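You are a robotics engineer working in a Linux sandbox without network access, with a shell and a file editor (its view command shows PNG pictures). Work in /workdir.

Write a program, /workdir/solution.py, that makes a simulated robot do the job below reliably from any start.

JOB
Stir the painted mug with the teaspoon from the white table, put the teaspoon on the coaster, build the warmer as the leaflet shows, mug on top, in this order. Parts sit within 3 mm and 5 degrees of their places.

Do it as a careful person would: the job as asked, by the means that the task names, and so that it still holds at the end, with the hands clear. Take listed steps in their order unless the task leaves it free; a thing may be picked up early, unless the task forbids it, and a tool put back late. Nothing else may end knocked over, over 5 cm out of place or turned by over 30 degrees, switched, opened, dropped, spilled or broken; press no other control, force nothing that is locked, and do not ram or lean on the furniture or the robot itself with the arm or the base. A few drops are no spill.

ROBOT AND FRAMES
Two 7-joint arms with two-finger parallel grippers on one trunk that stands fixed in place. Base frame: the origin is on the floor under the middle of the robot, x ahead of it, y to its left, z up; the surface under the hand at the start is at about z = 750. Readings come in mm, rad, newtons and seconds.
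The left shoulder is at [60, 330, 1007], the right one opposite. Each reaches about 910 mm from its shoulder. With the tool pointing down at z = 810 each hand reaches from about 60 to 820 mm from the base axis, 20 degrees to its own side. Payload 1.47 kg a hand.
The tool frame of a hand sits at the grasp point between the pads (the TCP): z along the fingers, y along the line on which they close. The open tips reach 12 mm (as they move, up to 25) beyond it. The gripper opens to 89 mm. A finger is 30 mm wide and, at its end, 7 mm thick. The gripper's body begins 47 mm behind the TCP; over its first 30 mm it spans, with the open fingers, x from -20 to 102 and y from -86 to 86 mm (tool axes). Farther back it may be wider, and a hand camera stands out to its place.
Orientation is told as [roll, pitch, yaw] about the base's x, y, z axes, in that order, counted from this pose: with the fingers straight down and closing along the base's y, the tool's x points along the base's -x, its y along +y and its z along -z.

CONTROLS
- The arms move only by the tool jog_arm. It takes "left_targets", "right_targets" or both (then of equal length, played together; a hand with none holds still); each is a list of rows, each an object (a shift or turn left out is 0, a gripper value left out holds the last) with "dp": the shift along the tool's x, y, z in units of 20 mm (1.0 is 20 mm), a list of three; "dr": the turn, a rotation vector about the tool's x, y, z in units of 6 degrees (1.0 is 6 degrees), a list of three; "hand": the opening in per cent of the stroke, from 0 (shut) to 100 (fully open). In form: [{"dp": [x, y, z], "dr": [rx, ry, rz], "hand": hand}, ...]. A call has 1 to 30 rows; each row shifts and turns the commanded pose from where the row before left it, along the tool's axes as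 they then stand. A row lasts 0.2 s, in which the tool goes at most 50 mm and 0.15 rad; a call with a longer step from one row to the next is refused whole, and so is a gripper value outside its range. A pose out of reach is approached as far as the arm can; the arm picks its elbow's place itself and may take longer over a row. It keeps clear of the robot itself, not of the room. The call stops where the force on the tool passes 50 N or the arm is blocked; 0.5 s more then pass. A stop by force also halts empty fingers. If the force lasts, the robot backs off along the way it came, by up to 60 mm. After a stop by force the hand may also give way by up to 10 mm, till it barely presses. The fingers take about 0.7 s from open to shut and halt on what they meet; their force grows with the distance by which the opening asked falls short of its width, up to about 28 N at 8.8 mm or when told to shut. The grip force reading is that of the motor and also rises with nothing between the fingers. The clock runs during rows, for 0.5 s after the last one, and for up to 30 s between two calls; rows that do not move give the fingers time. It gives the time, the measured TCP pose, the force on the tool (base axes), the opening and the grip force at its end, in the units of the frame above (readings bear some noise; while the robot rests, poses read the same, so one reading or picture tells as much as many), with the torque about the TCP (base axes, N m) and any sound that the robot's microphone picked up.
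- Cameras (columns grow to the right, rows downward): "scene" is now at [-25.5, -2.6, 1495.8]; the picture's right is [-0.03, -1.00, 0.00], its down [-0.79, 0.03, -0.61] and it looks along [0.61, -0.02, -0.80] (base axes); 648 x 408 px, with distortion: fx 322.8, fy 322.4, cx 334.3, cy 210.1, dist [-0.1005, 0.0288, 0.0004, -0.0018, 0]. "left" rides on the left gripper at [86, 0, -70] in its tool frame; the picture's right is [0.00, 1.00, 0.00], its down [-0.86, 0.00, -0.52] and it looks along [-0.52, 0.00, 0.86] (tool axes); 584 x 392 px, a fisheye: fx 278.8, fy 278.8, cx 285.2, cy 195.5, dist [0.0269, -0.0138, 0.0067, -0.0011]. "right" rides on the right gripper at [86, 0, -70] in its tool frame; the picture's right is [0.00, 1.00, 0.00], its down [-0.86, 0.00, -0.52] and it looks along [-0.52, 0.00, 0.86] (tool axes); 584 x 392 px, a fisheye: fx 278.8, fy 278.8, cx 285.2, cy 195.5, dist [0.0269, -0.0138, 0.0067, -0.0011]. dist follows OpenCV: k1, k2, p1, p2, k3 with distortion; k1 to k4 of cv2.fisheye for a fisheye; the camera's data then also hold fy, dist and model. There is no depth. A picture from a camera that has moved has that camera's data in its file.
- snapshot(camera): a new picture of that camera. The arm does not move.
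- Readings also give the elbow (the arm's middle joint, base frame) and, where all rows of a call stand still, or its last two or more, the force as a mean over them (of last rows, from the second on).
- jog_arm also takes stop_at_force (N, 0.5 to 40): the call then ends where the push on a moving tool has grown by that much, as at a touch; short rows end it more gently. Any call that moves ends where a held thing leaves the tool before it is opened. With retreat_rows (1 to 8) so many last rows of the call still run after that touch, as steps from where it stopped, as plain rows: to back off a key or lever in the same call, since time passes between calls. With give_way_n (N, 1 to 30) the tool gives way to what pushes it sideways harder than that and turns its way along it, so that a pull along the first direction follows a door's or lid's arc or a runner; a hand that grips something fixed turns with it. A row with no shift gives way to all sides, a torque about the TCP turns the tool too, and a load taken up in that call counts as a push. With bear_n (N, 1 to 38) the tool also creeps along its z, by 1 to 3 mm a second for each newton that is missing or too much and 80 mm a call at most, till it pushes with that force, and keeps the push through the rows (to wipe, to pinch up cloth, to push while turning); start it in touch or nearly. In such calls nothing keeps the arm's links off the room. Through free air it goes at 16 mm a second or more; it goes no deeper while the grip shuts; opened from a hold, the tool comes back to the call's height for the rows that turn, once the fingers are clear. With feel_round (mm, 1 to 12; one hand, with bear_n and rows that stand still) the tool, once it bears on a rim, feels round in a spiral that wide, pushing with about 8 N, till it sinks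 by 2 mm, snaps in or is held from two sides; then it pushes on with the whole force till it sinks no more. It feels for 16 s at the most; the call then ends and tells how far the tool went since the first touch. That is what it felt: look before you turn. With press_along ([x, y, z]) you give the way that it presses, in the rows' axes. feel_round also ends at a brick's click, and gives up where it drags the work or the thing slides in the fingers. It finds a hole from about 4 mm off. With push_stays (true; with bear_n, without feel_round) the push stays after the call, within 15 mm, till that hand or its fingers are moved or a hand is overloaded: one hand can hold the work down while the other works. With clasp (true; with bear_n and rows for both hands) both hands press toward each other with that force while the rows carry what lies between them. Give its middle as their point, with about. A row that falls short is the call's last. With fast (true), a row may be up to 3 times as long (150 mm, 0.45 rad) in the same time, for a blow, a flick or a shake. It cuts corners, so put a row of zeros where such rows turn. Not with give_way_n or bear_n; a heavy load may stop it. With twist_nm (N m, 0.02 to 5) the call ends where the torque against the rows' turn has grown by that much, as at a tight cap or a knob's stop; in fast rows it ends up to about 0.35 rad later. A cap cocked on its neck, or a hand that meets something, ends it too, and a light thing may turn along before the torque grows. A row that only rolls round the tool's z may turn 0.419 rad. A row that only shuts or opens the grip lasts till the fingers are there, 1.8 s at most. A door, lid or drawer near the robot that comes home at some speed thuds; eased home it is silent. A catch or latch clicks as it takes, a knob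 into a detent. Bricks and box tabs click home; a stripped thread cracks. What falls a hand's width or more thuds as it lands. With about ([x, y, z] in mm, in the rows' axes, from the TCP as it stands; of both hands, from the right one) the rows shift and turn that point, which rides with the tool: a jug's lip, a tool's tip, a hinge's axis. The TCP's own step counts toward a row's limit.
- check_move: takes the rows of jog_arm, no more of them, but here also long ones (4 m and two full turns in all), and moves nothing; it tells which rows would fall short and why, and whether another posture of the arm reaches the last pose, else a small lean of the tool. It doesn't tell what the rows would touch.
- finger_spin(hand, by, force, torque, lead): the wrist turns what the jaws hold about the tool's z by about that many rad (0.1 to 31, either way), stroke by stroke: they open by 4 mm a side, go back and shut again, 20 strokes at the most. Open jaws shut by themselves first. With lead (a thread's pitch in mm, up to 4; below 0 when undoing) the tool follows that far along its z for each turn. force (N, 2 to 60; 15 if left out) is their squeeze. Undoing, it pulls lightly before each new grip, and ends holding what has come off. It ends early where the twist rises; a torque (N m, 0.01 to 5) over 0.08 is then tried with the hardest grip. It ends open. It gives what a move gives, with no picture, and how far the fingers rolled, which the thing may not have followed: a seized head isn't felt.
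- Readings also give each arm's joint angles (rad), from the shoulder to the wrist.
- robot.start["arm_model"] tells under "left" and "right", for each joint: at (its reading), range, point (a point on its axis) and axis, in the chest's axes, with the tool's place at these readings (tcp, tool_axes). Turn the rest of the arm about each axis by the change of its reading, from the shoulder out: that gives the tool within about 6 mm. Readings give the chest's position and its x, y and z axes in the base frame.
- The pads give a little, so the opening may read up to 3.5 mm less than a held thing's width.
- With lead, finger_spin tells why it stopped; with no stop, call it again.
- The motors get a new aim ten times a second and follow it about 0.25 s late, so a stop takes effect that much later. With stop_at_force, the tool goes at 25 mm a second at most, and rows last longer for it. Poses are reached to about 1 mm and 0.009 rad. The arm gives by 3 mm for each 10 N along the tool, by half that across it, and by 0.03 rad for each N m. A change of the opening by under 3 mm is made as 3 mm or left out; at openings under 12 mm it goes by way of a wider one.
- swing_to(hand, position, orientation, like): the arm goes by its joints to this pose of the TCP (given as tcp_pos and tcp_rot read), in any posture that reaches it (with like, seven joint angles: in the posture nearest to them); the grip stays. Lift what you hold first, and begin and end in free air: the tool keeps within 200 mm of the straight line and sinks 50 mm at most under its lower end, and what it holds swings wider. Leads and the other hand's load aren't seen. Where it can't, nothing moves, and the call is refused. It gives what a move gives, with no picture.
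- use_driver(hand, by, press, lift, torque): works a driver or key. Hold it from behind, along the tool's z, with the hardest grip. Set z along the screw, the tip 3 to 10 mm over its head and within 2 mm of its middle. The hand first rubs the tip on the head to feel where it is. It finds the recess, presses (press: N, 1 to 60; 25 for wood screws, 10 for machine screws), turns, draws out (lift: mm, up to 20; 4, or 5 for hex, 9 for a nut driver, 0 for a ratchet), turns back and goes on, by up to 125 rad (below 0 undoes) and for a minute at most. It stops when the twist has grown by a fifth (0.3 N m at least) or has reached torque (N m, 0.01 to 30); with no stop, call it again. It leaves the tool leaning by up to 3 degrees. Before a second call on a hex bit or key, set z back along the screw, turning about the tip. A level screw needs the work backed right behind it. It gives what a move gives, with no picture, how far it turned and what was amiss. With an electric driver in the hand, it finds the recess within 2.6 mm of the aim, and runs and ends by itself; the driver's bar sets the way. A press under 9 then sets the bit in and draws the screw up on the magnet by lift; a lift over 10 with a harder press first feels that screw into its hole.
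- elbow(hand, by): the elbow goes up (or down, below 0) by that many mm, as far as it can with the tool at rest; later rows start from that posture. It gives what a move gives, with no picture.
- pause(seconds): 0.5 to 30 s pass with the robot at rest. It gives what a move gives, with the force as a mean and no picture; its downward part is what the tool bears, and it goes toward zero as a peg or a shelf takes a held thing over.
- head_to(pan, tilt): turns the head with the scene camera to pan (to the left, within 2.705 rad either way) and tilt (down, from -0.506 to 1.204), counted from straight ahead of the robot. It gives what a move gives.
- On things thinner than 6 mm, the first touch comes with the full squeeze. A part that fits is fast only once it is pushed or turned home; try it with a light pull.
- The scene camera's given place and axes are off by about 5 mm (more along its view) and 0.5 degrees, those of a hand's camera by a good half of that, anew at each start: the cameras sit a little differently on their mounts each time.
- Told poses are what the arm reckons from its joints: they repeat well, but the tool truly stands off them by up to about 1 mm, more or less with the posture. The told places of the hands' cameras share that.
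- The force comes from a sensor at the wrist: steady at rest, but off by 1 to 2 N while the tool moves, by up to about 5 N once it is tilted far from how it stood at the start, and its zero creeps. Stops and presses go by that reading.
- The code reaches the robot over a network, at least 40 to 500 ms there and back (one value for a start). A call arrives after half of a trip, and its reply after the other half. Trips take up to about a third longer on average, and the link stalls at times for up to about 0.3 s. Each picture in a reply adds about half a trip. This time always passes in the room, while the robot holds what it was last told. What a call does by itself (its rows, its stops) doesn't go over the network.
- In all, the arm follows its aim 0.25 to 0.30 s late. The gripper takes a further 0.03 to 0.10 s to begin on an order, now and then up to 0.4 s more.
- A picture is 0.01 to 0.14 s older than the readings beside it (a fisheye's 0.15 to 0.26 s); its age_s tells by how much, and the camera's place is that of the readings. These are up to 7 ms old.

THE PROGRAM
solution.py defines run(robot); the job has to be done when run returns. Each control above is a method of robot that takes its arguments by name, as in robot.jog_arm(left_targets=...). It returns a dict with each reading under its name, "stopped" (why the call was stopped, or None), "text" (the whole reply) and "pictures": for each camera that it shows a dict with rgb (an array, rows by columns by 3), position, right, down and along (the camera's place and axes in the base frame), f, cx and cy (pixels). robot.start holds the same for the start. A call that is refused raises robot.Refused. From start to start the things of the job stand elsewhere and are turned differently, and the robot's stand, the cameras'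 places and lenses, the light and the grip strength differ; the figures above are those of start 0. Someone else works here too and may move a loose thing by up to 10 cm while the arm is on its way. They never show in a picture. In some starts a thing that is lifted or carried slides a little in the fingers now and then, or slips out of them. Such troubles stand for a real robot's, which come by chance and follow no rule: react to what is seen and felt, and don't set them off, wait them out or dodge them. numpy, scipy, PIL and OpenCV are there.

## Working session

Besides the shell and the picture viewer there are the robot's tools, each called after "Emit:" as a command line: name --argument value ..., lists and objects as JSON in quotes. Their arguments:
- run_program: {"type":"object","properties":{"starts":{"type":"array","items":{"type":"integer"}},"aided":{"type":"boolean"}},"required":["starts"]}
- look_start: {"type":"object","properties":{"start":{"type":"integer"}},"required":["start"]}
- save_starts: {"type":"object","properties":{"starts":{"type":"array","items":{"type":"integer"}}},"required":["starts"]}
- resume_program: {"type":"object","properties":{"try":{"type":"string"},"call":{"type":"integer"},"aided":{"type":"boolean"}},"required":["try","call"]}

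Start 0 reads:
time_s: 0.0
left_tcp_pos: [410.6, 213.9, 1124.8]
left_tcp_rot: [0.0, 0.0, 0.0]
left_contact_force: [0.0, 0.0, 0.0]
left_torque: [0.0, 0.0, 0.0]
left_width: 88.9
left_finger_force: 0.0
left_joint angles: [1.503, -0.607, -0.808, 1.911, -0.428, 1.669, -2.391]
left_elbow: [89.0, 470.0, 1268.0]
right_tcp_pos: [371.1, -125.1, 1177.0]
right_tcp_rot: [0.0, 0.0, 0.0]
right_contact_force: [0.0, 0.0, 0.0]
right_torque: [0.0, 0.0, 0.0]
right_width: 88.9
right_finger_force: 0.0
right_joint angles: [1.011, -0.309, -0.328, 1.728, -0.099, 1.705, -2.459]
right_elbow: [51.9, -374.1, 1300.9]
chest position: [0.1, 0.1, 1007.1]
chest axes: [[1.0, -0.0002, 0.0], [0.0002, 1.0, 0.0], [0.0, 0.0, 1.0]]
head pan, tilt: [-0.035, 0.92]
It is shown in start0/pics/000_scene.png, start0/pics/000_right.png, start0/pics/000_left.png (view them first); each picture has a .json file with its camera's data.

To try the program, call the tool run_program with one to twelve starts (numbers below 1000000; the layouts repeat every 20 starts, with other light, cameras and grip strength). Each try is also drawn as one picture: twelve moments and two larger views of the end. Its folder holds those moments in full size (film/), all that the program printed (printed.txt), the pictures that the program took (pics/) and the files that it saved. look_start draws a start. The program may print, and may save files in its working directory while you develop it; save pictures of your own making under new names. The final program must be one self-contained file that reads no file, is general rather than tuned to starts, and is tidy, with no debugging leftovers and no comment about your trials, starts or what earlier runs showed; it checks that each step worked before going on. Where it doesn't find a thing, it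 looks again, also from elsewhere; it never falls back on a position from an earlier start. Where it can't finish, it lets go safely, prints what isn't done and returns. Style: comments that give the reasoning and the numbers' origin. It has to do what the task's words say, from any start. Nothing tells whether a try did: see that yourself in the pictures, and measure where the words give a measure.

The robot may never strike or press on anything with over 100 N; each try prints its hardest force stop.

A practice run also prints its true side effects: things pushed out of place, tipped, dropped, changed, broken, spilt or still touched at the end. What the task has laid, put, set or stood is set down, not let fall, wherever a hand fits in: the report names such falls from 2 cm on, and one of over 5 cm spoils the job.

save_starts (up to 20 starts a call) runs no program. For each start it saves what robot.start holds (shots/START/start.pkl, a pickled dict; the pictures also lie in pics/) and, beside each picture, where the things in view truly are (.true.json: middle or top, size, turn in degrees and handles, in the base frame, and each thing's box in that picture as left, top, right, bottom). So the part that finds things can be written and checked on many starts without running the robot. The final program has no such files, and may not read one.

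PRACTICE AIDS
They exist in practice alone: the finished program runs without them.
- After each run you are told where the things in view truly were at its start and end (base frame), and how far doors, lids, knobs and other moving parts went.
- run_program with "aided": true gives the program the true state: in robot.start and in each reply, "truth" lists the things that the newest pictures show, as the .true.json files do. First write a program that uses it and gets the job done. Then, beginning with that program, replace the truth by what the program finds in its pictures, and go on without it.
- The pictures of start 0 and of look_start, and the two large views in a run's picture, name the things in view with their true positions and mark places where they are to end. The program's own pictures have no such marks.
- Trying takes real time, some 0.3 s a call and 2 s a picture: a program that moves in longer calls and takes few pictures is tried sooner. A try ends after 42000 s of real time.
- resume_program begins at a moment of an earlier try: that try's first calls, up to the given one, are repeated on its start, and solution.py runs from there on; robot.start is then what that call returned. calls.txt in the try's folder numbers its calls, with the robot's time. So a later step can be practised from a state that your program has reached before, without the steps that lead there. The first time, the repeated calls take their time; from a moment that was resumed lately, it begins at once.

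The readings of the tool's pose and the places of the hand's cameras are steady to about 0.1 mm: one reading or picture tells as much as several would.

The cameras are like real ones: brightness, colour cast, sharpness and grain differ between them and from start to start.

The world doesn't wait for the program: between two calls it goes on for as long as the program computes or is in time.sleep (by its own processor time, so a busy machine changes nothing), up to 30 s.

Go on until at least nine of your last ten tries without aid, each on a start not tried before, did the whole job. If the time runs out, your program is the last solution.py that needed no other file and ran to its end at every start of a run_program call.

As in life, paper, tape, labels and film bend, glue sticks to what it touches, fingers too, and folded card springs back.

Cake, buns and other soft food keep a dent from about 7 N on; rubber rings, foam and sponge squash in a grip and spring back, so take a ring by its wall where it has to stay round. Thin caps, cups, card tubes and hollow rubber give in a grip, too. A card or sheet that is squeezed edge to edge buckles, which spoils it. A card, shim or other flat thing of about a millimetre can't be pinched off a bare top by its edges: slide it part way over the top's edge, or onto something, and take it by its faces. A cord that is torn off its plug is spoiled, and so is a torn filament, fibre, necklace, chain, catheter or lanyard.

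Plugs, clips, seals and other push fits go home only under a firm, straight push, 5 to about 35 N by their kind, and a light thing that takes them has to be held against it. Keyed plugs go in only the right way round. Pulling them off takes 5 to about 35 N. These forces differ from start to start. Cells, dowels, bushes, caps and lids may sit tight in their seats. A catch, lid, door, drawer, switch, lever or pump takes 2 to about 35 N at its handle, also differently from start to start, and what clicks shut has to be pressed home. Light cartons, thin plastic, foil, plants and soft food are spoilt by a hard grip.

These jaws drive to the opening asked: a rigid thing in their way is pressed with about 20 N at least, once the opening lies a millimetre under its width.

```bash
cd /workdir; ls -laR . | head -50; nproc; free -g; python3 -c "import cv2,scipy,numpy;print(cv2.__version__,scipy.__version__,numpy.__version__)"; cat start0/pics/*.json
```

```text
.:
total 16
drwxr-xr-x  4 agent agent 4096 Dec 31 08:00 .
drwxr-xr-x 22 root  root  4096 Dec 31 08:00 ..
drwxr-xr-x  2 agent agent 4096 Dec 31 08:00 pics
drwxr-xr-x  3 agent agent 4096 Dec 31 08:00 start0

./pics:
total 8
drwxr-xr-x 2 agent agent 4096 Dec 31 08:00 .
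drwxr-xr-x 4 agent agent 4096 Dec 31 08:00 ..

./start0:
total 12
drwxr-xr-x 3 agent agent 4096 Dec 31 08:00 .
drwxr-xr-x 4 agent agent 4096 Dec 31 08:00 ..
drwxr-xr-x 2 agent agent 4096 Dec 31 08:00 pics

./start0/pics:
total 984
drwxr-xr-x 2 agent agent   4096 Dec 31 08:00 .
drwxr-xr-x 3 agent agent   4096 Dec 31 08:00 ..
-rw-r--r-- 1 agent agent    268 Jan  1  1970 000_left.json
-rw-r--r-- 1 agent agent 325783 Jan  1  1970 000_left.png
-rw-r--r-- 1 agent agent    268 Jan  1  1970 000_right.json
-rw-r--r-- 1 agent agent 332210 Jan  1  1970 000_right.png
-rw-r--r-- 1 agent agent    275 Jan  1  1970 000_scene.json
-rw-r--r-- 1 agent agent 321432 Jan  1  1970 000_scene.png
2
               total        used        free      shared  buff/cache   available
Mem:               3           0           3           0           0           3
Swap:              0           0           0
4.12.0 1.16.1 2.3.5
{"position": [324.1, 214.2, 1194.7], "right": [0.0007, 1.0, 0.0], "down": [0.8564, -0.0006, 0.5162], "along": [0.5162, -0.0003, -0.8564], "f": 278.8, "cx": 285.2, "cy": 195.5, "fy": 278.8, "dist": [0.0269, -0.0138, 0.0067, -0.0011], "model": "fisheye", "age_s": 0.186}{"position": [284.9, -124.8, 1248.2], "right": [0.001, 1.0, 0.0008], "down": [0.856, -0.0013, 0.5169], "along": [0.5169, 0.0002, -0.856], "f": 278.8, "cx": 285.2, "cy": 195.5, "fy": 278.8, "dist": [0.0269, -0.0138, 0.0067, -0.0011], "model": "fisheye", "age_s": 0.229}{"position": [-25.5, -2.6, 1495.8], "right": [-0.0345, -0.9994, 0.0], "down": [-0.7949, 0.0275, -0.6061], "along": [0.6057, -0.0209, -0.7954], "f": 322.8, "cx": 334.3, "cy": 210.1, "fy": 322.4, "dist": [-0.1005, 0.0288, 0.0004, -0.0018, 0], "model": "radial", "age_s": 0.068}
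```

View /workdir/start0/pics/000_scene.png

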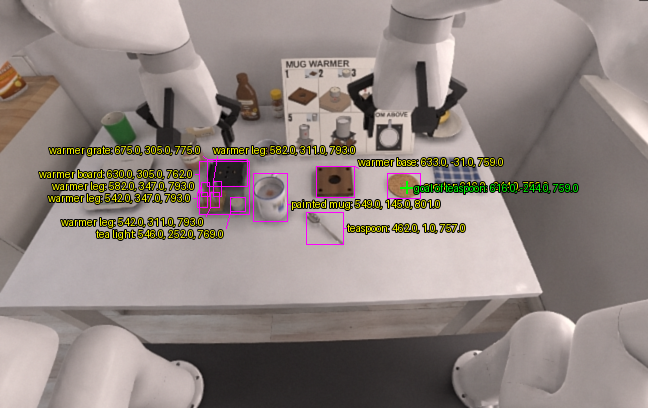

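View /workdir/start0/pics/000_right.png

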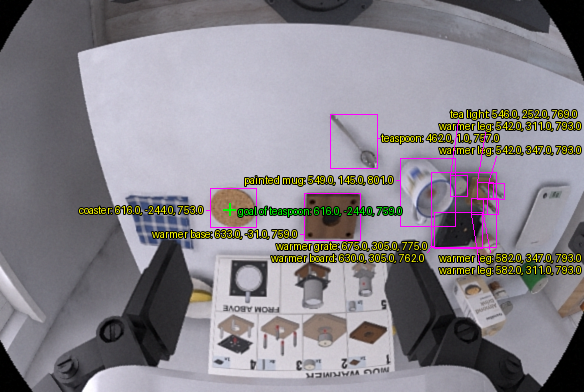

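View /workdir/start0/pics/000_left.png

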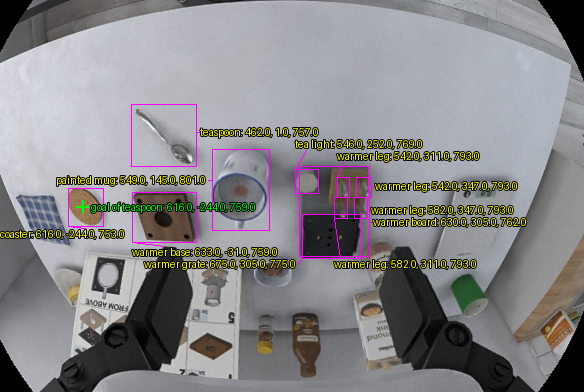

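Emit:
save_starts --starts '[0,1,2,3,4,5,6,7,8,9,10,11,12,13,14,15,16,17,18,19]'

```text
shots/0: start.pkl, pics/000_scene.true.json, pics/000_right.true.json, pics/000_left.true.json
shots/1: start.pkl, pics/000_scene.true.json, pics/000_right.true.json, pics/000_left.true.json
shots/2: start.pkl, pics/000_scene.true.json, pics/000_right.true.json, pics/000_left.true.json
shots/3: start.pkl, pics/000_scene.true.json, pics/000_right.true.json, pics/000_left.true.json
shots/4: start.pkl, pics/000_scene.true.json, pics/000_right.true.json, pics/000_left.true.json
shots/5: start.pkl, pics/000_scene.true.json, pics/000_right.true.json, pics/000_left.true.json
shots/6: start.pkl, pics/000_scene.true.json, pics/000_right.true.json, pics/000_left.true.json
shots/7: start.pkl, pics/000_scene.true.json, pics/000_right.true.json, pics/000_left.true.json
shots/8: start.pkl, pics/000_scene.true.json, pics/000_right.true.json, pics/000_left.true.json
shots/9: start.pkl, pics/000_scene.true.json, pics/000_right.true.json, pics/000_left.true.json
shots/10: start.pkl, pics/000_scene.true.json, pics/000_right.true.json, pics/000_left.true.json
shots/11: start.pkl, pics/000_scene.true.json, pics/000_right.true.json, pics/000_left.true.json
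shots/12: start.pkl, pics/000_scene.true.json, pics/000_right.true.json, pics/000_left.true.json
shots/13: start.pkl, pics/000_scene.true.json, pics/000_right.true.json, pics/000_left.true.json
shots/14: start.pkl, pics/000_scene.true.json, pics/000_right.true.json, pics/000_left.true.json
shots/15: start.pkl, pics/000_scene.true.json, pics/000_right.true.json, pics/000_left.true.json
shots/16: start.pkl, pics/000_scene.true.json, pics/000_right.true.json, pics/000_left.true.json
shots/17: start.pkl, pics/000_scene.true.json, pics/000_right.true.json, pics/000_left.true.json
shots/18: start.pkl, pics/000_scene.true.json, pics/000_right.true.json, pics/000_left.true.json
shots/19: start.pkl, pics/000_scene.true.json, pics/000_right.true.json, pics/000_left.true.json
```

```bash
cd /workdir; ls -R shots/0; cat shots/0/pics/000_scene.true.json; echo; python3 -c "
import pickle
d=pickle.load(open('shots/0/start.pkl','rb'))
for k,v in d.items():
    if k=='pictures':
        for c,p in v.items(): print(c,{a:(b if a!='rgb' else b.shape) for a,b in p.items()})
    else: print(k,repr(v))
"
```

```text
shots/0:
pics
start.pkl

shots/0/pics:
000_left.json
000_left.png
000_left.true.json
000_right.json
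000_right.png
000_right.true.json
000_scene.json
000_scene.png
000_scene.true.json
{"time_s": 0.0, "things": [{"name": "teaspoon", "centre": [462.0, 1.0, 757.0], "size": [140.0, 29.0, 14.0], "yaw": 44.0, "tilt": 0, "foot_top_z": [750.0, 764.0], "handles": [[448.0, -12.0, 757.0]], "box": [306, 212, 343, 244]}, {"name": "painted mug", "centre": [549.0, 145.0, 801.0], "size": [118.0, 81.0, 103.0], "yaw": -6.0, "tilt": 0, "foot_top_z": [750.0, 853.0], "handles": [[603.0, 139.0, 816.0]], "box": [253, 173, 287, 221]}, {"name": "coaster", "centre": [616.0, -244.0, 753.0], "size": [100.0, 100.0, 6.0], "yaw": -38.0, "tilt": 0, "foot_top_z": [750.0, 756.0], "box": [387, 173, 420, 198]}, {"name": "warmer base", "centre": [633.0, -31.0, 759.0], "size": [112.0, 112.0, 18.0], "yaw": 0.0, "tilt": 0, "foot_top_z": [750.0, 768.0], "box": [316, 166, 354, 197]}, {"name": "warmer leg", "centre": [542.0, 347.0, 793.0], "size": [12.0, 12.0, 70.0], "yaw": -90.0, "tilt": 0, "foot_top_z": [758.0, 828.0], "box": [197, 192, 207, 207]}, {"name": "warmer leg", "centre": [582.0, 347.0, 793.0], "size": [12.0, 12.0, 70.0], "yaw": -90.0, "tilt": 0, "foot_top_z": [758.0, 828.0], "box": [201, 182, 209, 196]}, {"name": "warmer leg", "centre": [542.0, 311.0, 793.0], "size": [12.0, 12.0, 70.0], "yaw": -90.0, "tilt": 0, "foot_top_z": [758.0, 828.0], "box": [210, 192, 219, 207]}, {"name": "warmer leg", "centre": [582.0, 311.0, 793.0], "size": [12.0, 12.0, 70.0], "yaw": -90.0, "tilt": 0, "foot_top_z": [758.0, 828.0], "box": [213, 181, 221, 196]}, {"name": "tea light", "centre": [546.0, 252.0, 769.0], "size": [38.0, 38.0, 22.0], "yaw": 8.0, "tilt": 0, "foot_top_z": [758.0, 780.0], "box": [230, 197, 245, 211]}, {"name": "warmer grate", "centre": [675.0, 305.0, 775.0], "size": [110.0, 110.0, 19.0], "yaw": -90.0, "tilt":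 0, "foot_top_z": [766.0, 785.0], "box": [207, 159, 247, 186]}, {"name": "warmer board", "centre": [630.0, 305.0, 762.0], "size": [120.0, 210.0, 24.0], "yaw": -90.0, "tilt": 0, "foot_top_z": [750.0, 774.0], "box": [199, 161, 249, 214]}]}
stopped None
text 'time_s: 0.0\nleft_tcp_pos: [410.6, 213.9, 1124.8]\nleft_tcp_rot: [0.0, 0.0, 0.0]\nleft_contact_force: [0.0, 0.0, 0.0]\nleft_torque: [0.0, 0.0, 0.0]\nleft_width: 88.9\nleft_finger_force: 0.0\nleft_joint angles: [1.503, -0.607, -0.808, 1.911, -0.428, 1.669, -2.391]\nleft_elbow: [89.0, 470.0, 1268.0]\nright_tcp_pos: [371.1, -125.1, 1177.0]\nright_tcp_rot: [0.0, 0.0, 0.0]\nright_contact_force: [0.0, 0.0, 0.0]\nright_torque: [0.0, 0.0, 0.0]\nright_width: 88.9\nright_finger_force: 0.0\nright_joint angles: [1.011, -0.309, -0.328, 1.728, -0.099, 1.705, -2.459]\nright_elbow: [51.9, -374.1, 1300.9]\nchest position: [0.1, 0.1, 1007.1]\nchest axes: [[1.0, -0.0002, 0.0], [0.0002, 1.0, 0.0], [0.0, 0.0, 1.0]]\nhead pan, tilt: [-0.035, 0.92]'
time_s 0.0
left_tcp_pos [410.6, 213.9, 1124.8]
left_tcp_rot [0.0, 0.0, 0.0]
left_contact_force [0.0, 0.0, 0.0]
left_torque [0.0, 0.0, 0.0]
left_width 88.9
left_finger_force 0.0
left_joint angles [1.503, -0.607, -0.808, 1.911, -0.428, 1.669, -2.391]
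left_elbow [89.0, 470.0, 1268.0]
right_tcp_pos [371.1, -125.1, 1177.0]
right_tcp_rot [0.0, 0.0, 0.0]
right_contact_force [0.0, 0.0, 0.0]
right_torque [0.0, 0.0, 0.0]
right_width 88.9
right_finger_force 0.0
right_joint angles [1.011, -0.309, -0.328, 1.728, -0.099, 1.705, -2.459]
right_elbow [51.9, -374.1, 1300.9]
chest position [0.1, 0.1, 1007.1]
chest axes [[1.0, -0.0002, 0.0], [0.0002, 1.0, 0.0], [0.0, 0.0, 1.0]]
head pan, tilt [-0.035, 0.92]
scene {'position': array([ -25.5,   -2.6, 1495.8]), 'right': array([-0.0345, -0.9994,  0.    ]), 'down': array([-0.7949,  0.0275, -0.6061]), 'along': array([ 0.6057, -0.0209, -0.7954]), 'f': 322.8, 'cx': 334.3, 'cy': 210.1, 'fy': 322.4, 'dist': array([-0.1005,  0.0288,  0.0004, -0.0018,  0.    ]), 'model': 'radial', 'age_s': 0.068, 'rgb': (408, 648, 3)}
right {'position': array([ 284.9, -124.8, 1248.2]), 'right': array([1.e-03, 1.e+00, 8.e-04]), 'down': array([ 0.856 , -0.0013,  0.5169]), 'along': array([ 5.169e-01,  2.000e-04, -8.560e-01]), 'f': 278.8, 'cx': 285.2, 'cy': 195.5, 'fy': 278.8, 'dist': array([ 0.0269, -0.0138,  0.0067, -0.0011]), 'model': 'fisheye', 'age_s': 0.229, 'rgb': (392, 584, 3)}
left {'position': array([ 324.1,  214.2, 1194.7]), 'right': array([7.e-04, 1.e+00, 0.e+00]), 'down': array([ 8.564e-01, -6.000e-04,  5.162e-01]), 'along': array([ 5.162e-01, -3.000e-04, -8.564e-01]), 'f': 278.8, 'cx': 285.2, 'cy': 195.5, 'fy': 278.8, 'dist': array([ 0.0269, -0.0138,  0.0067, -0.0011]), 'model': 'fisheye', 'age_s': 0.186, 'rgb': (392, 584, 3)}
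arm_model {'left': {'at': [1.50325, -0.6079, -0.80791, 1.91166, -0.42691, 1.66871, -2.3918], 'range': [[-3.05433, 3.05433], [-2.02458, 2.05949], [-3.05433, 3.05433], [-0.05236, 3.15905], [-3.05433, 3.05433], [-1.65806, 3.10669], [-3.05433, 3.05433]], 'point': [[60.0, 330.0, 0.0], [60.0, 330.0, 0.0], [48.7, 497.0, 240.5], [88.6, 469.8, 261.2], [355.0, 265.9, 364.8], [355.0, 265.9, 364.8], [410.6, 214.0, 267.8]], 'axis': [[0.0, 0.0, -1.0], [0.9977, 0.0674, 0.0], [0.0385, -0.5699, -0.8208], [0.6494, 0.6385, -0.4129], [-0.7286, 0.6779, -0.0976], [0.6812, 0.7321, -0.0009], [0.0006, 0.0006, 1.0]], 'slides': [False, False, False, False, False, False, False], 'tcp': [410.5, 213.9, 118.0], 'tool_axes': [[-1.0, -0.0003, 0.0006], [-0.0003, 1.0, -0.0006], [-0.0006, -0.0006, -1.0]]}, 'right': {'at': [1.00985, -0.30927, -0.32812, 1.72857, -0.09913, 1.70571, -2.45865], 'range': [[-3.05433, 3.05433], [-2.02458, 2.05949], [-3.05433, 3.05433], [-0.05236, 3.15905], [-3.05433, 3.05433], [-1.65806, 3.10669], [-3.05433, 3.05433]], 'point': [[60.0, -330.0, 0.0], [60.0, -330.0, 0.0], [12.6, -405.5, 279.1], [52.1, -374.4, 294.2], [312.2, -172.8, 416.8], [312.2, -172.8, 416.8], [371.1, -124.8, 319.8]], 'axis': [[0.0, 0.0, 1.0], [-0.8468, 0.532, 0.0], [-0.1619, -0.2577, 0.9526], [-0.6382, 0.7636, 0.0981], [0.7687, 0.6252, 0.1348], [-0.631, 0.7758, -0.0001], [0.0002, 0.0001, -1.0]], 'slides': [False, False, False, False, False, False, False], 'tcp': [371.2, -124.8, 170.0], 'tool_axes': [[-1.0, 0.0001, -0.0002], [0.0001, 1.0, 0.0001], [0.0002, 0.0001, -1.0]]}}
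```

```bash
cd /workdir; mkdir -p dev view; cat > dev/summ.py <<'E'
import json,pickle,sys
for s in map(int,sys.argv[1:]):
    d=pickle.load(open(f'shots/{s}/start.pkl','rb'))
    T={}
    for c in ['scene','left','right']:
        for t in json.load(open(f'shots/{s}/pics/000_{c}.true.json'))['things']:
            T[(t['name'],tuple(t['centre']))]=t
    print('==',s,d['left_tcp_pos'],d['left_tcp_rot'],d['right_tcp_pos'],d['right_tcp_rot'],d['chest position'],d['head pan, tilt'])
    for t in T.values():
        if t['name']=='warmer leg': print('   leg',t['centre'],t['size'],end='');continue
        print('\n  ' if t['name']=='tea light' else '  ',t['name'],t['centre'],t['size'],t['yaw'],t['foot_top_z'],t.get('handles',''))
E
python3 dev/summ.py $(seq 0 19) | sed 's/\.0//g'
python3 -c "
import cv2,numpy as np
for k in range(2):
    ims=[cv2.imread(f'shots/{s}/pics/000_scene.png')[20:330,40:620] for s in range(k*10,k*10+10)]+[np.zeros((310,580,3),np.uint8)]*2
    cv2.imwrite(f'view/all{k}.png',np.vstack([np.hstack(ims[i*3:i*3+3]) for i in range(4)]))
"
```

```text
== 0 [410.6, 213.9, 1124.8] [0, 0, 0] [371.1, -125.1, 1177] [0, 0, 0] [0.1, 0.1, 1007.1] [-035, 0.92]
   teaspoon [462, 1, 757] [140, 29, 14] 44 [750, 764] [[448, -12, 757]]
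   painted mug [549, 145, 801] [118, 81, 103] -6 [750, 853] [[603, 139, 816]]
   coaster [616, -244, 753] [100, 100, 6] -38 [750, 756] 
   warmer base [633, -31, 759] [112, 112, 18] 0 [750, 768] 
   leg [542, 347, 793] [12, 12, 70]   leg [582, 347, 793] [12, 12, 70]   leg [542, 311, 793] [12, 12, 70]   leg [582, 311, 793] [12, 12, 70]
   tea light [546, 252, 769] [38, 38, 22] 8 [758, 780] 
   warmer grate [675, 305, 775] [110, 110, 19] -90 [766, 785] 
   warmer board [630, 305, 762] [120, 210, 24] -90 [750, 774] 
== 1 [354.1, 167.7, 1180.5] [-002, -002, 0] [384.7, -73.6, 1148.1] [0, 0, 0] [-0.1, 0.1, 1007.1] [-096, 0.974]
   teaspoon [413, -48, 757] [140, 29, 14] -73 [750, 764] [[407, -30, 757]]
   painted mug [426, 108, 801] [118, 81, 103] -149 [750, 853] [[380, 80, 816]]
   coaster [578, -279, 753] [100, 100, 6] 135 [750, 756] 
   warmer base [573, -47, 759] [112, 112, 18] -77 [750, 768] 
   leg [492, 297, 793] [12, 12, 70]   leg [532, 297, 793] [12, 12, 70]   leg [492, 261, 793] [12, 12, 70]   leg [532, 261, 793] [12, 12, 70]
   tea light [470, 212, 768] [38, 38, 22] 1 [749, 786] 
   warmer grate [625, 255, 775] [110, 110, 19] -90 [766, 785] 
== 2 [324.5, 219.4, 1139.4] [0, -002, -002] [369.7, -129.6, 1170.2] [0, 0, 0] [0.2, -0, 1006.9] [-019, 0.941]
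   teaspoon [348, -133, 757] [140, 29, 14] 16 [750, 764] [[329, -138, 757]]
   painted mug [620, 139, 801] [118, 81, 103] 88 [750, 853] [[622, 193, 816]]
   coaster [586, -225, 753] [100, 100, 6] 28 [750, 756] 
   warmer base [519, -23, 759] [112, 112, 18] -82 [750, 768] 
   leg [492, 347, 793] [12, 12, 70]   leg [532, 347, 793] [12, 12, 70]   leg [492, 311, 793] [12, 12, 70]   leg [532, 311, 793] [12, 12, 70]
   tea light [529, 265, 769] [38, 38, 22] -122 [758, 780] 
   warmer grate [625, 305, 775] [110, 110, 19] -90 [766, 785] 
== 3 [370.4, 126.9, 1146.1] [-004, 0, -002] [365.4, -139.2, 1093.3] [-002, 004, 002] [-0.1, 0, 1006.9] [-096, 0.81]
   teaspoon [612, -210, 757] [140, 29, 14] 1 [750, 764] [[592, -211, 757]]
   painted mug [661, 44, 801] [118, 81, 103] -3 [750, 853] [[715, 42, 816]]
   coaster [638, -351, 753] [100, 100, 6] 78 [750, 756] 
   warmer base [668, -97, 759] [112, 112, 18] -74 [750, 768] 
   leg [570, 241, 793] [12, 12, 70]   leg [610, 236, 793] [12, 12, 70]   leg [566, 205, 793] [12, 12, 70]   leg [606, 201, 793] [12, 12, 70]
   tea light [584, 161, 769] [38, 38, 22] -96 [758, 780] 
   warmer grate [698, 185, 775] [110, 110, 19] -96 [766, 785] 
== 4 [382.1, 85.3, 1192.1] [0, 0, 0] [321, -224.5, 1183.8] [0, 002, 0] [0.2, 0.2, 1007] [-0.223, 0.904]
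   teaspoon [478, -332, 757] [140, 29, 14] -46 [750, 764] [[464, -318, 757]]
   painted mug [467, -100, 801] [118, 81, 103] -107 [750, 853] [[451, -152, 816]]
   coaster [585, -475, 753] [100, 100, 6] -77 [750, 756] 
   warmer base [639, -176, 759] [112, 112, 18] -68 [750, 768] 
   leg [542, 147, 793] [12, 12, 70]   leg [582, 147, 793] [12, 12, 70]   leg [542, 111, 793] [12, 12, 70]   leg [582, 111, 793] [12, 12, 70]
   tea light [564, 69, 769] [38, 38, 22] -90 [758, 780] 
   warmer grate [675, 105, 775] [110, 110, 19] -90 [766, 785] 
== 5 [380.8, 92.1, 1129.6] [002, 0, 002] [338, -196.7, 1191.9] [-003, 0, 002] [0.1, 0.1, 1007.1] [-0.147, 0.831]
   teaspoon [687, -380, 757] [140, 29, 14] 15 [750, 764] [[669, -385, 757]]
   painted mug [689, -70, 801] [118, 81, 103] -70 [750, 853] [[708, -120, 816]]
   coaster [527, -376, 753] [100, 100, 6] 33 [750, 756] 
   warmer base [621, -225, 759] [112, 112, 18] 87 [750, 768] 
   leg [592, 147, 793] [12, 12, 70]   leg [632, 147, 793] [12, 12, 70]   leg [592, 111, 793] [12, 12, 70]   leg [632, 111, 793] [12, 12, 70]
   tea light [578, 38, 767] [38, 38, 22] -156 [747, 787] 
   warmer grate [725, 105, 775] [110, 110, 19] -90 [766, 785] 
== 6 [369.4, 130.2, 1179] [0, 0, 0] [342.3, -190.5, 1125.8] [0, 0, 0] [-0.1, -0.1, 1007.1] [-0.248, 0.913]
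   teaspoon [435, -123, 757] [140, 29, 14] -103 [750, 764] [[439, -104, 757]]
   painted mug [595, -19, 801] [118, 81, 103] 133 [750, 853] [[558, 21, 816]]
   coaster [517, -376, 753] [100, 100, 6] -129 [750, 756] 
   warmer base [564, -181, 759] [112, 112, 18] -92 [750, 768] 
   leg [492, 197, 793] [12, 12, 70]   leg [532, 197, 793] [12, 12, 70]   leg [492, 161, 793] [12, 12, 70]   leg [532, 161, 793] [12, 12, 70]
   tea light [494, 122, 769] [38, 38, 22] 93 [758, 780] 
   warmer grate [625, 155, 775] [110, 110, 19] -90 [766, 785] 
== 7 [383.2, 81.7, 1183.5] [0, 0, 0] [348.8, -178.6, 1108.7] [0, 0, -002] [0, 0, 1007.2] [-0.138, 0.878]
   teaspoon [428, -227, 757] [140, 29, 14] 62 [750, 764] [[419, -244, 757]]
   painted mug [595, -20, 801] [118, 81, 103] 149 [750, 853] [[548, 8, 816]]
   coaster [628, -381, 753] [100, 100, 6] -41 [750, 756] 
   warmer base [651, -210, 759] [112, 112, 18] -156 [750, 768] 
   leg [542, 197, 793] [12, 12, 70]   leg [582, 197, 793] [12, 12, 70]   leg [542, 161, 793] [12, 12, 70]   leg [582, 161, 793] [12, 12, 70]
   tea light [531, 87, 767] [38, 38, 22] -91 [750, 784] 
   warmer grate [675, 155, 775] [110, 110, 19] -90 [766, 785] 
== 8 [308.8, 241, 1174.3] [0, 0, 0] [373.4, -118.9, 1127.8] [-002, 002, -002] [-0.1, -0.1, 1007] [-031, 0.939]
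   teaspoon [378, -43, 757] [140, 29, 14] 53 [750, 764] [[366, -59, 757]]
   painted mug [632, 148, 801] [118, 81, 103] -40 [750, 853] [[674, 113, 816]]
   coaster [575, -235, 753] [100, 100, 6] 53 [750, 756] 
   warmer base [599, -38, 759] [112, 112, 18] -89 [750, 768] 
   leg [542, 347, 793] [12, 12, 70]   leg [582, 347, 793] [12, 12, 70]   leg [542, 311, 793] [12, 12, 70]   leg [582, 311, 793] [12, 12, 70]
   tea light [537, 261, 769] [38, 38, 22] -101 [758, 780] 
   warmer grate [675, 305, 775] [110, 110, 19] -90 [766, 785] 
== 9 [510.4, 74, 1115.2] [0, 0, 0] [335.9, -201.1, 1134.6] [002, 0, 0] [0.1, -0.1, 1007.1] [-0.243, 0.902]
   teaspoon [403, -201, 757] [140, 29, 14] 103 [750, 764] [[408, -220, 757]]
   painted mug [568, -61, 801] [118, 81, 103] 164 [750, 853] [[516, -46, 816]]
   coaster [578, -456, 753] [100, 100, 6] 78 [750, 756] 
   warmer base [562, -254, 759] [112, 112, 18] 37 [750, 768] 
   leg [492, 147, 793] [12, 12, 70]   leg [532, 147, 793] [12, 12, 70]   leg [492, 111, 793] [12, 12, 70]   leg [532, 111, 793] [12, 12, 70]
   tea light [514, 69, 769] [38, 38, 22] -90 [758, 780] 
   warmer grate [625, 105, 775] [110, 110, 19] -90 [766, 785] 
   lid [685, 225, 849] [61, 61, 15] -75 [841, 856] 
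   warmer board [580, 105, 762] [120, 210, 24] -90 [750, 774] 
   carob jar [685, 225, 801] [72, 72, 103] -75 [750, 853] 
   lid [850, 240, 951] [27, 27, 11] -78 [945, 956] 
   small dish [725, -10, 763] [85, 85, 26] -90 [750, 776] 
== 10 [379.2, 97.8, 1184.2] [0, 0, 0] [363.8, -286.5, 1141.4] [0, 0, 0] [0.1, -0.1, 1006.9] [-0.253, 0.874]
   teaspoon [401, -254, 757] [140, 29, 14] -94 [750, 764] [[402, -234, 757]]
   painted mug [572, -81, 801] [118, 81, 103] -16 [750, 853] [[624, -96, 816]]
   coaster [601, -460, 753] [100, 100, 6] -3 [750, 756] 
   warmer base [659, -266, 759] [112, 112, 18] -99 [750, 768] 
   leg [542, 147, 793] [12, 12, 70]   leg [582, 147, 793] [12, 12, 70]   leg [542, 111, 793] [12, 12, 70]   leg [582, 111, 793] [12, 12, 70]
   tea light [564, 69, 769] [38, 38, 22] -90 [758, 780] 
   warmer grate [675, 105, 775] [110, 110, 19] -90 [766, 785] 
== 11 [311, 642.2, 1154.6] [0, 0, 0] [373.6, -118.2, 1090.9] [-004, 002, -004] [-0, 0, 1007] [0.105, 0.822]
   teaspoon [640, -106, 757] [140, 29, 14] -179 [750, 764] [[659, -106, 757]]
   painted mug [675, 134, 801] [118, 81, 103] -72 [750, 853] [[692, 83, 816]]
   coaster [594, -228, 753] [100, 100, 6] 162 [750, 756] 
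   warmer base [645, -15, 759] [112, 112, 18] -90 [750, 768] 
   leg [592, 347, 793] [12, 12, 70]   leg [632, 347, 793] [12, 12, 70]   leg [592, 311, 793] [12, 12, 70]   leg [632, 311, 793] [12, 12, 70]
   tea light [591, 239, 767] [38, 38, 22] -13 [748, 786] 
   warmer grate [725, 305, 775] [110, 110, 19] -90 [766, 785] 
== 12 [381.5, 261.6, 1103.5] [-001, -002, -004] [378.3, -99.4, 1172.1] [0, 002, 002] [-0.1, 0.1, 1007] [-093, 0.915]
   teaspoon [463, 116, 757] [140, 29, 14] -64 [750, 764] [[455, 133, 757]]
   painted mug [601, 96, 801] [118, 81, 103] -150 [750, 853] [[554, 69, 816]]
   coaster [566, -240, 753] [100, 100, 6] 108 [750, 756] 
   warmer base [633, -70, 759] [112, 112, 18] -89 [750, 768] 
   leg [542, 297, 793] [12, 12, 70]   leg [582, 297, 793] [12, 12, 70]   leg [542, 261, 793] [12, 12, 70]   leg [582, 261, 793] [12, 12, 70]
   tea light [564, 219, 769] [38, 38, 22] -90 [758, 780] 
   warmer grate [675, 255, 775] [110, 110, 19] -90 [766, 785] 
   warmer board [630, 255, 762] [120, 210, 24] -90 [750, 774] 
   lid [735, 375, 849] [61, 61, 15] -75 [841, 856] 
== 13 [375, 113.6, 1176.1] [-002, 0, 0] [334.4, -203.9, 1172.3] [0, 0, 0] [0, 0.1, 1007] [-0.239, 0.913]
   teaspoon [458, -211, 757] [140, 29, 14] 170 [750, 764] [[477, -214, 757]]
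   painted mug [476, 27, 801] [118, 81, 103] -116 [750, 853] [[452, -21, 816]]
   coaster [597, -355, 753] [100, 100, 6] 13 [750, 756] 
   warmer base [698, -155, 759] [112, 112, 18] -54 [750, 768] 
   leg [592, 147, 793] [12, 12, 70]   leg [632, 147, 793] [12, 12, 70]   leg [592, 111, 793] [12, 12, 70]   leg [632, 111, 793] [12, 12, 70]
   tea light [628, 51, 769] [38, 38, 22] -15 [758, 780] 
   warmer grate [725, 105, 775] [110, 110, 19] -90 [766, 785] 
== 14 [367.1, 137.2, 1142.3] [0, 0, 0] [362, -148.2, 1111.6] [0, 0, 002] [-0, -0, 1007] [-026, 0.791]
   teaspoon [576, 52, 757] [140, 29, 14] 86 [750, 764] [[574, 33, 757]]
   painted mug [721, 29, 801] [118, 81, 103] -69 [750, 853] [[740, -21, 816]]
   coaster [739, -345, 753] [100, 100, 6] -114 [750, 756] 
   warmer base [668, -159, 759] [112, 112, 18] 5 [750, 768] 
   leg [618, 248, 793] [12, 12, 70]   leg [658, 247, 793] [12, 12, 70]   leg [617, 212, 793] [12, 12, 70]   leg [657, 211, 793] [12, 12, 70]
   tea light [639, 169, 769] [38, 38, 22] -91 [758, 780] 
   warmer grate [750, 204, 775] [110, 110, 19] -91 [766, 785] 
== 15 [345.7, 184.2, 1172.9] [0, 0, 0] [380.6, -93.6, 1094.7] [0, 0, -002] [0.1, 0, 1007] [-0.101, 0.874]
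   teaspoon [637, -176, 757] [140, 29, 14] 13 [750, 764] [[618, -180, 757]]
   painted mug [545, 91, 801] [118, 81, 103] 8 [750, 853] [[599, 98, 816]]
   coaster [627, -309, 753] [100, 100, 6] 161 [750, 756] 
   warmer base [647, -43, 759] [112, 112, 18] -75 [750, 768] 
   leg [542, 297, 793] [12, 12, 70]   leg [582, 297, 793] [12, 12, 70]   leg [542, 261, 793] [12, 12, 70]   leg [582, 261, 793] [12, 12, 70]
   tea light [533, 223, 769] [38, 38, 22] -90 [758, 780] 
   warmer grate [675, 255, 775] [110, 110, 19] -90 [766, 785] 
== 16 [408.2, 218.7, 1098.6] [-002, 0, 0] [374.3, -115.2, 1153.8] [0, 0, 0] [-0, 0.1, 1007.1] [0.108, 0.874]
   teaspoon [489, 76, 757] [140, 29, 14] -95 [750, 764] [[491, 95, 757]]
   painted mug [547, 358, 801] [118, 81, 103] 34 [750, 853] [[591, 389, 816]]
   coaster [609, -325, 753] [100, 100, 6] -62 [750, 756] 
   warmer base [600, -98, 759] [112, 112, 18] 93 [750, 768] 
   leg [542, 247, 793] [12, 12, 70]   leg [582, 247, 793] [12, 12, 70]   leg [542, 211, 793] [12, 12, 70]   leg [582, 211, 793] [12, 12, 70]
   tea light [564, 169, 769] [38, 38, 22] -90 [758, 780] 
   warmer grate [675, 205, 775] [110, 110, 19] -90 [766, 785] 
   warmer board [630, 205, 762] [120, 210, 24] -90 [750, 774] 
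   lid [735, 325, 849] [61, 61, 15] -75 [841, 856] 
== 17 [350.3, 174.8, 1161.3] [0, 0, -002] [355.7, -163.6, 1177.5] [002, 0, -002] [0, -0.1, 1007] [-033, 0.86]
   teaspoon [456, -193, 757] [140, 29, 14] -165 [750, 764] [[475, -188, 757]]
   painted mug [692, 32, 801] [118, 81, 103] -61 [750, 853] [[718, -15, 816]]
   coaster [487, 51, 753] [100, 100, 6] -69 [750, 756] 
   warmer base [677, -161, 759] [112, 112, 18] -120 [750, 768] 
   leg [592, 247, 793] [12, 12, 70]   leg [632, 247, 793] [12, 12, 70]   leg [592, 211, 793] [12, 12, 70]   leg [632, 211, 793] [12, 12, 70]
   tea light [629, 139, 767] [38, 38, 22] -116 [747, 788] 
   warmer grate [725, 205, 775] [110, 110, 19] -90 [766, 785] 
== 18 [384.1, 259.3, 1156.9] [-002, 0, 0] [317.3, -37.6, 1174.3] [0, 0, 0] [0, -0, 1007.1] [056, 0.937]
   teaspoon [347, -8, 757] [140, 29, 14] 88 [750, 764] [[347, -28, 757]]
   painted mug [552, 152, 801] [118, 81, 103] -92 [750, 853] [[550, 98, 816]]
   coaster [482, -237, 753] [100, 100, 6] -96 [750, 756] 
   warmer base [516, 2, 759] [112, 112, 18] -92 [750, 768] 
   leg [492, 347, 793] [12, 12, 70]   leg [532, 347, 793] [12, 12, 70]   leg [492, 311, 793] [12, 12, 70]   leg [532, 311, 793] [12, 12, 70]
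   tea light [467, 264, 767] [38, 38, 22] -44 [747, 786] 
   warmer grate [625, 305, 775] [110, 110, 19] -90 [766, 785] 
   warmer board [580, 305, 762] [120, 210, 24] -90 [750, 774] 
== 19 [348.4, 179, 1127.1] [0, 0, 0] [376.8, -104.9, 1150.6] [002, -002, 002] [-0.1, -0, 1007.1] [031, 0.929]
   teaspoon [654, 115, 757] [140, 29, 14] -112 [750, 764] [[661, 134, 757]]
   painted mug [424, 70, 801] [118, 81, 103] 126 [750, 853] [[393, 113, 816]]
   coaster [599, -253, 753] [100, 100, 6] 145 [750, 756] 
   warmer base [570, -38, 759] [112, 112, 18] -83 [750, 768] 
   leg [542, 347, 793] [12, 12, 70]   leg [582, 347, 793] [12, 12, 70]   leg [542, 311, 793] [12, 12, 70]   leg [582, 311, 793] [12, 12, 70]
   tea light [517, 255, 767] [38, 38, 22] 153 [747, 786] 
   warmer grate [675, 305, 775] [110, 110, 19] -90 [766, 785] 
```

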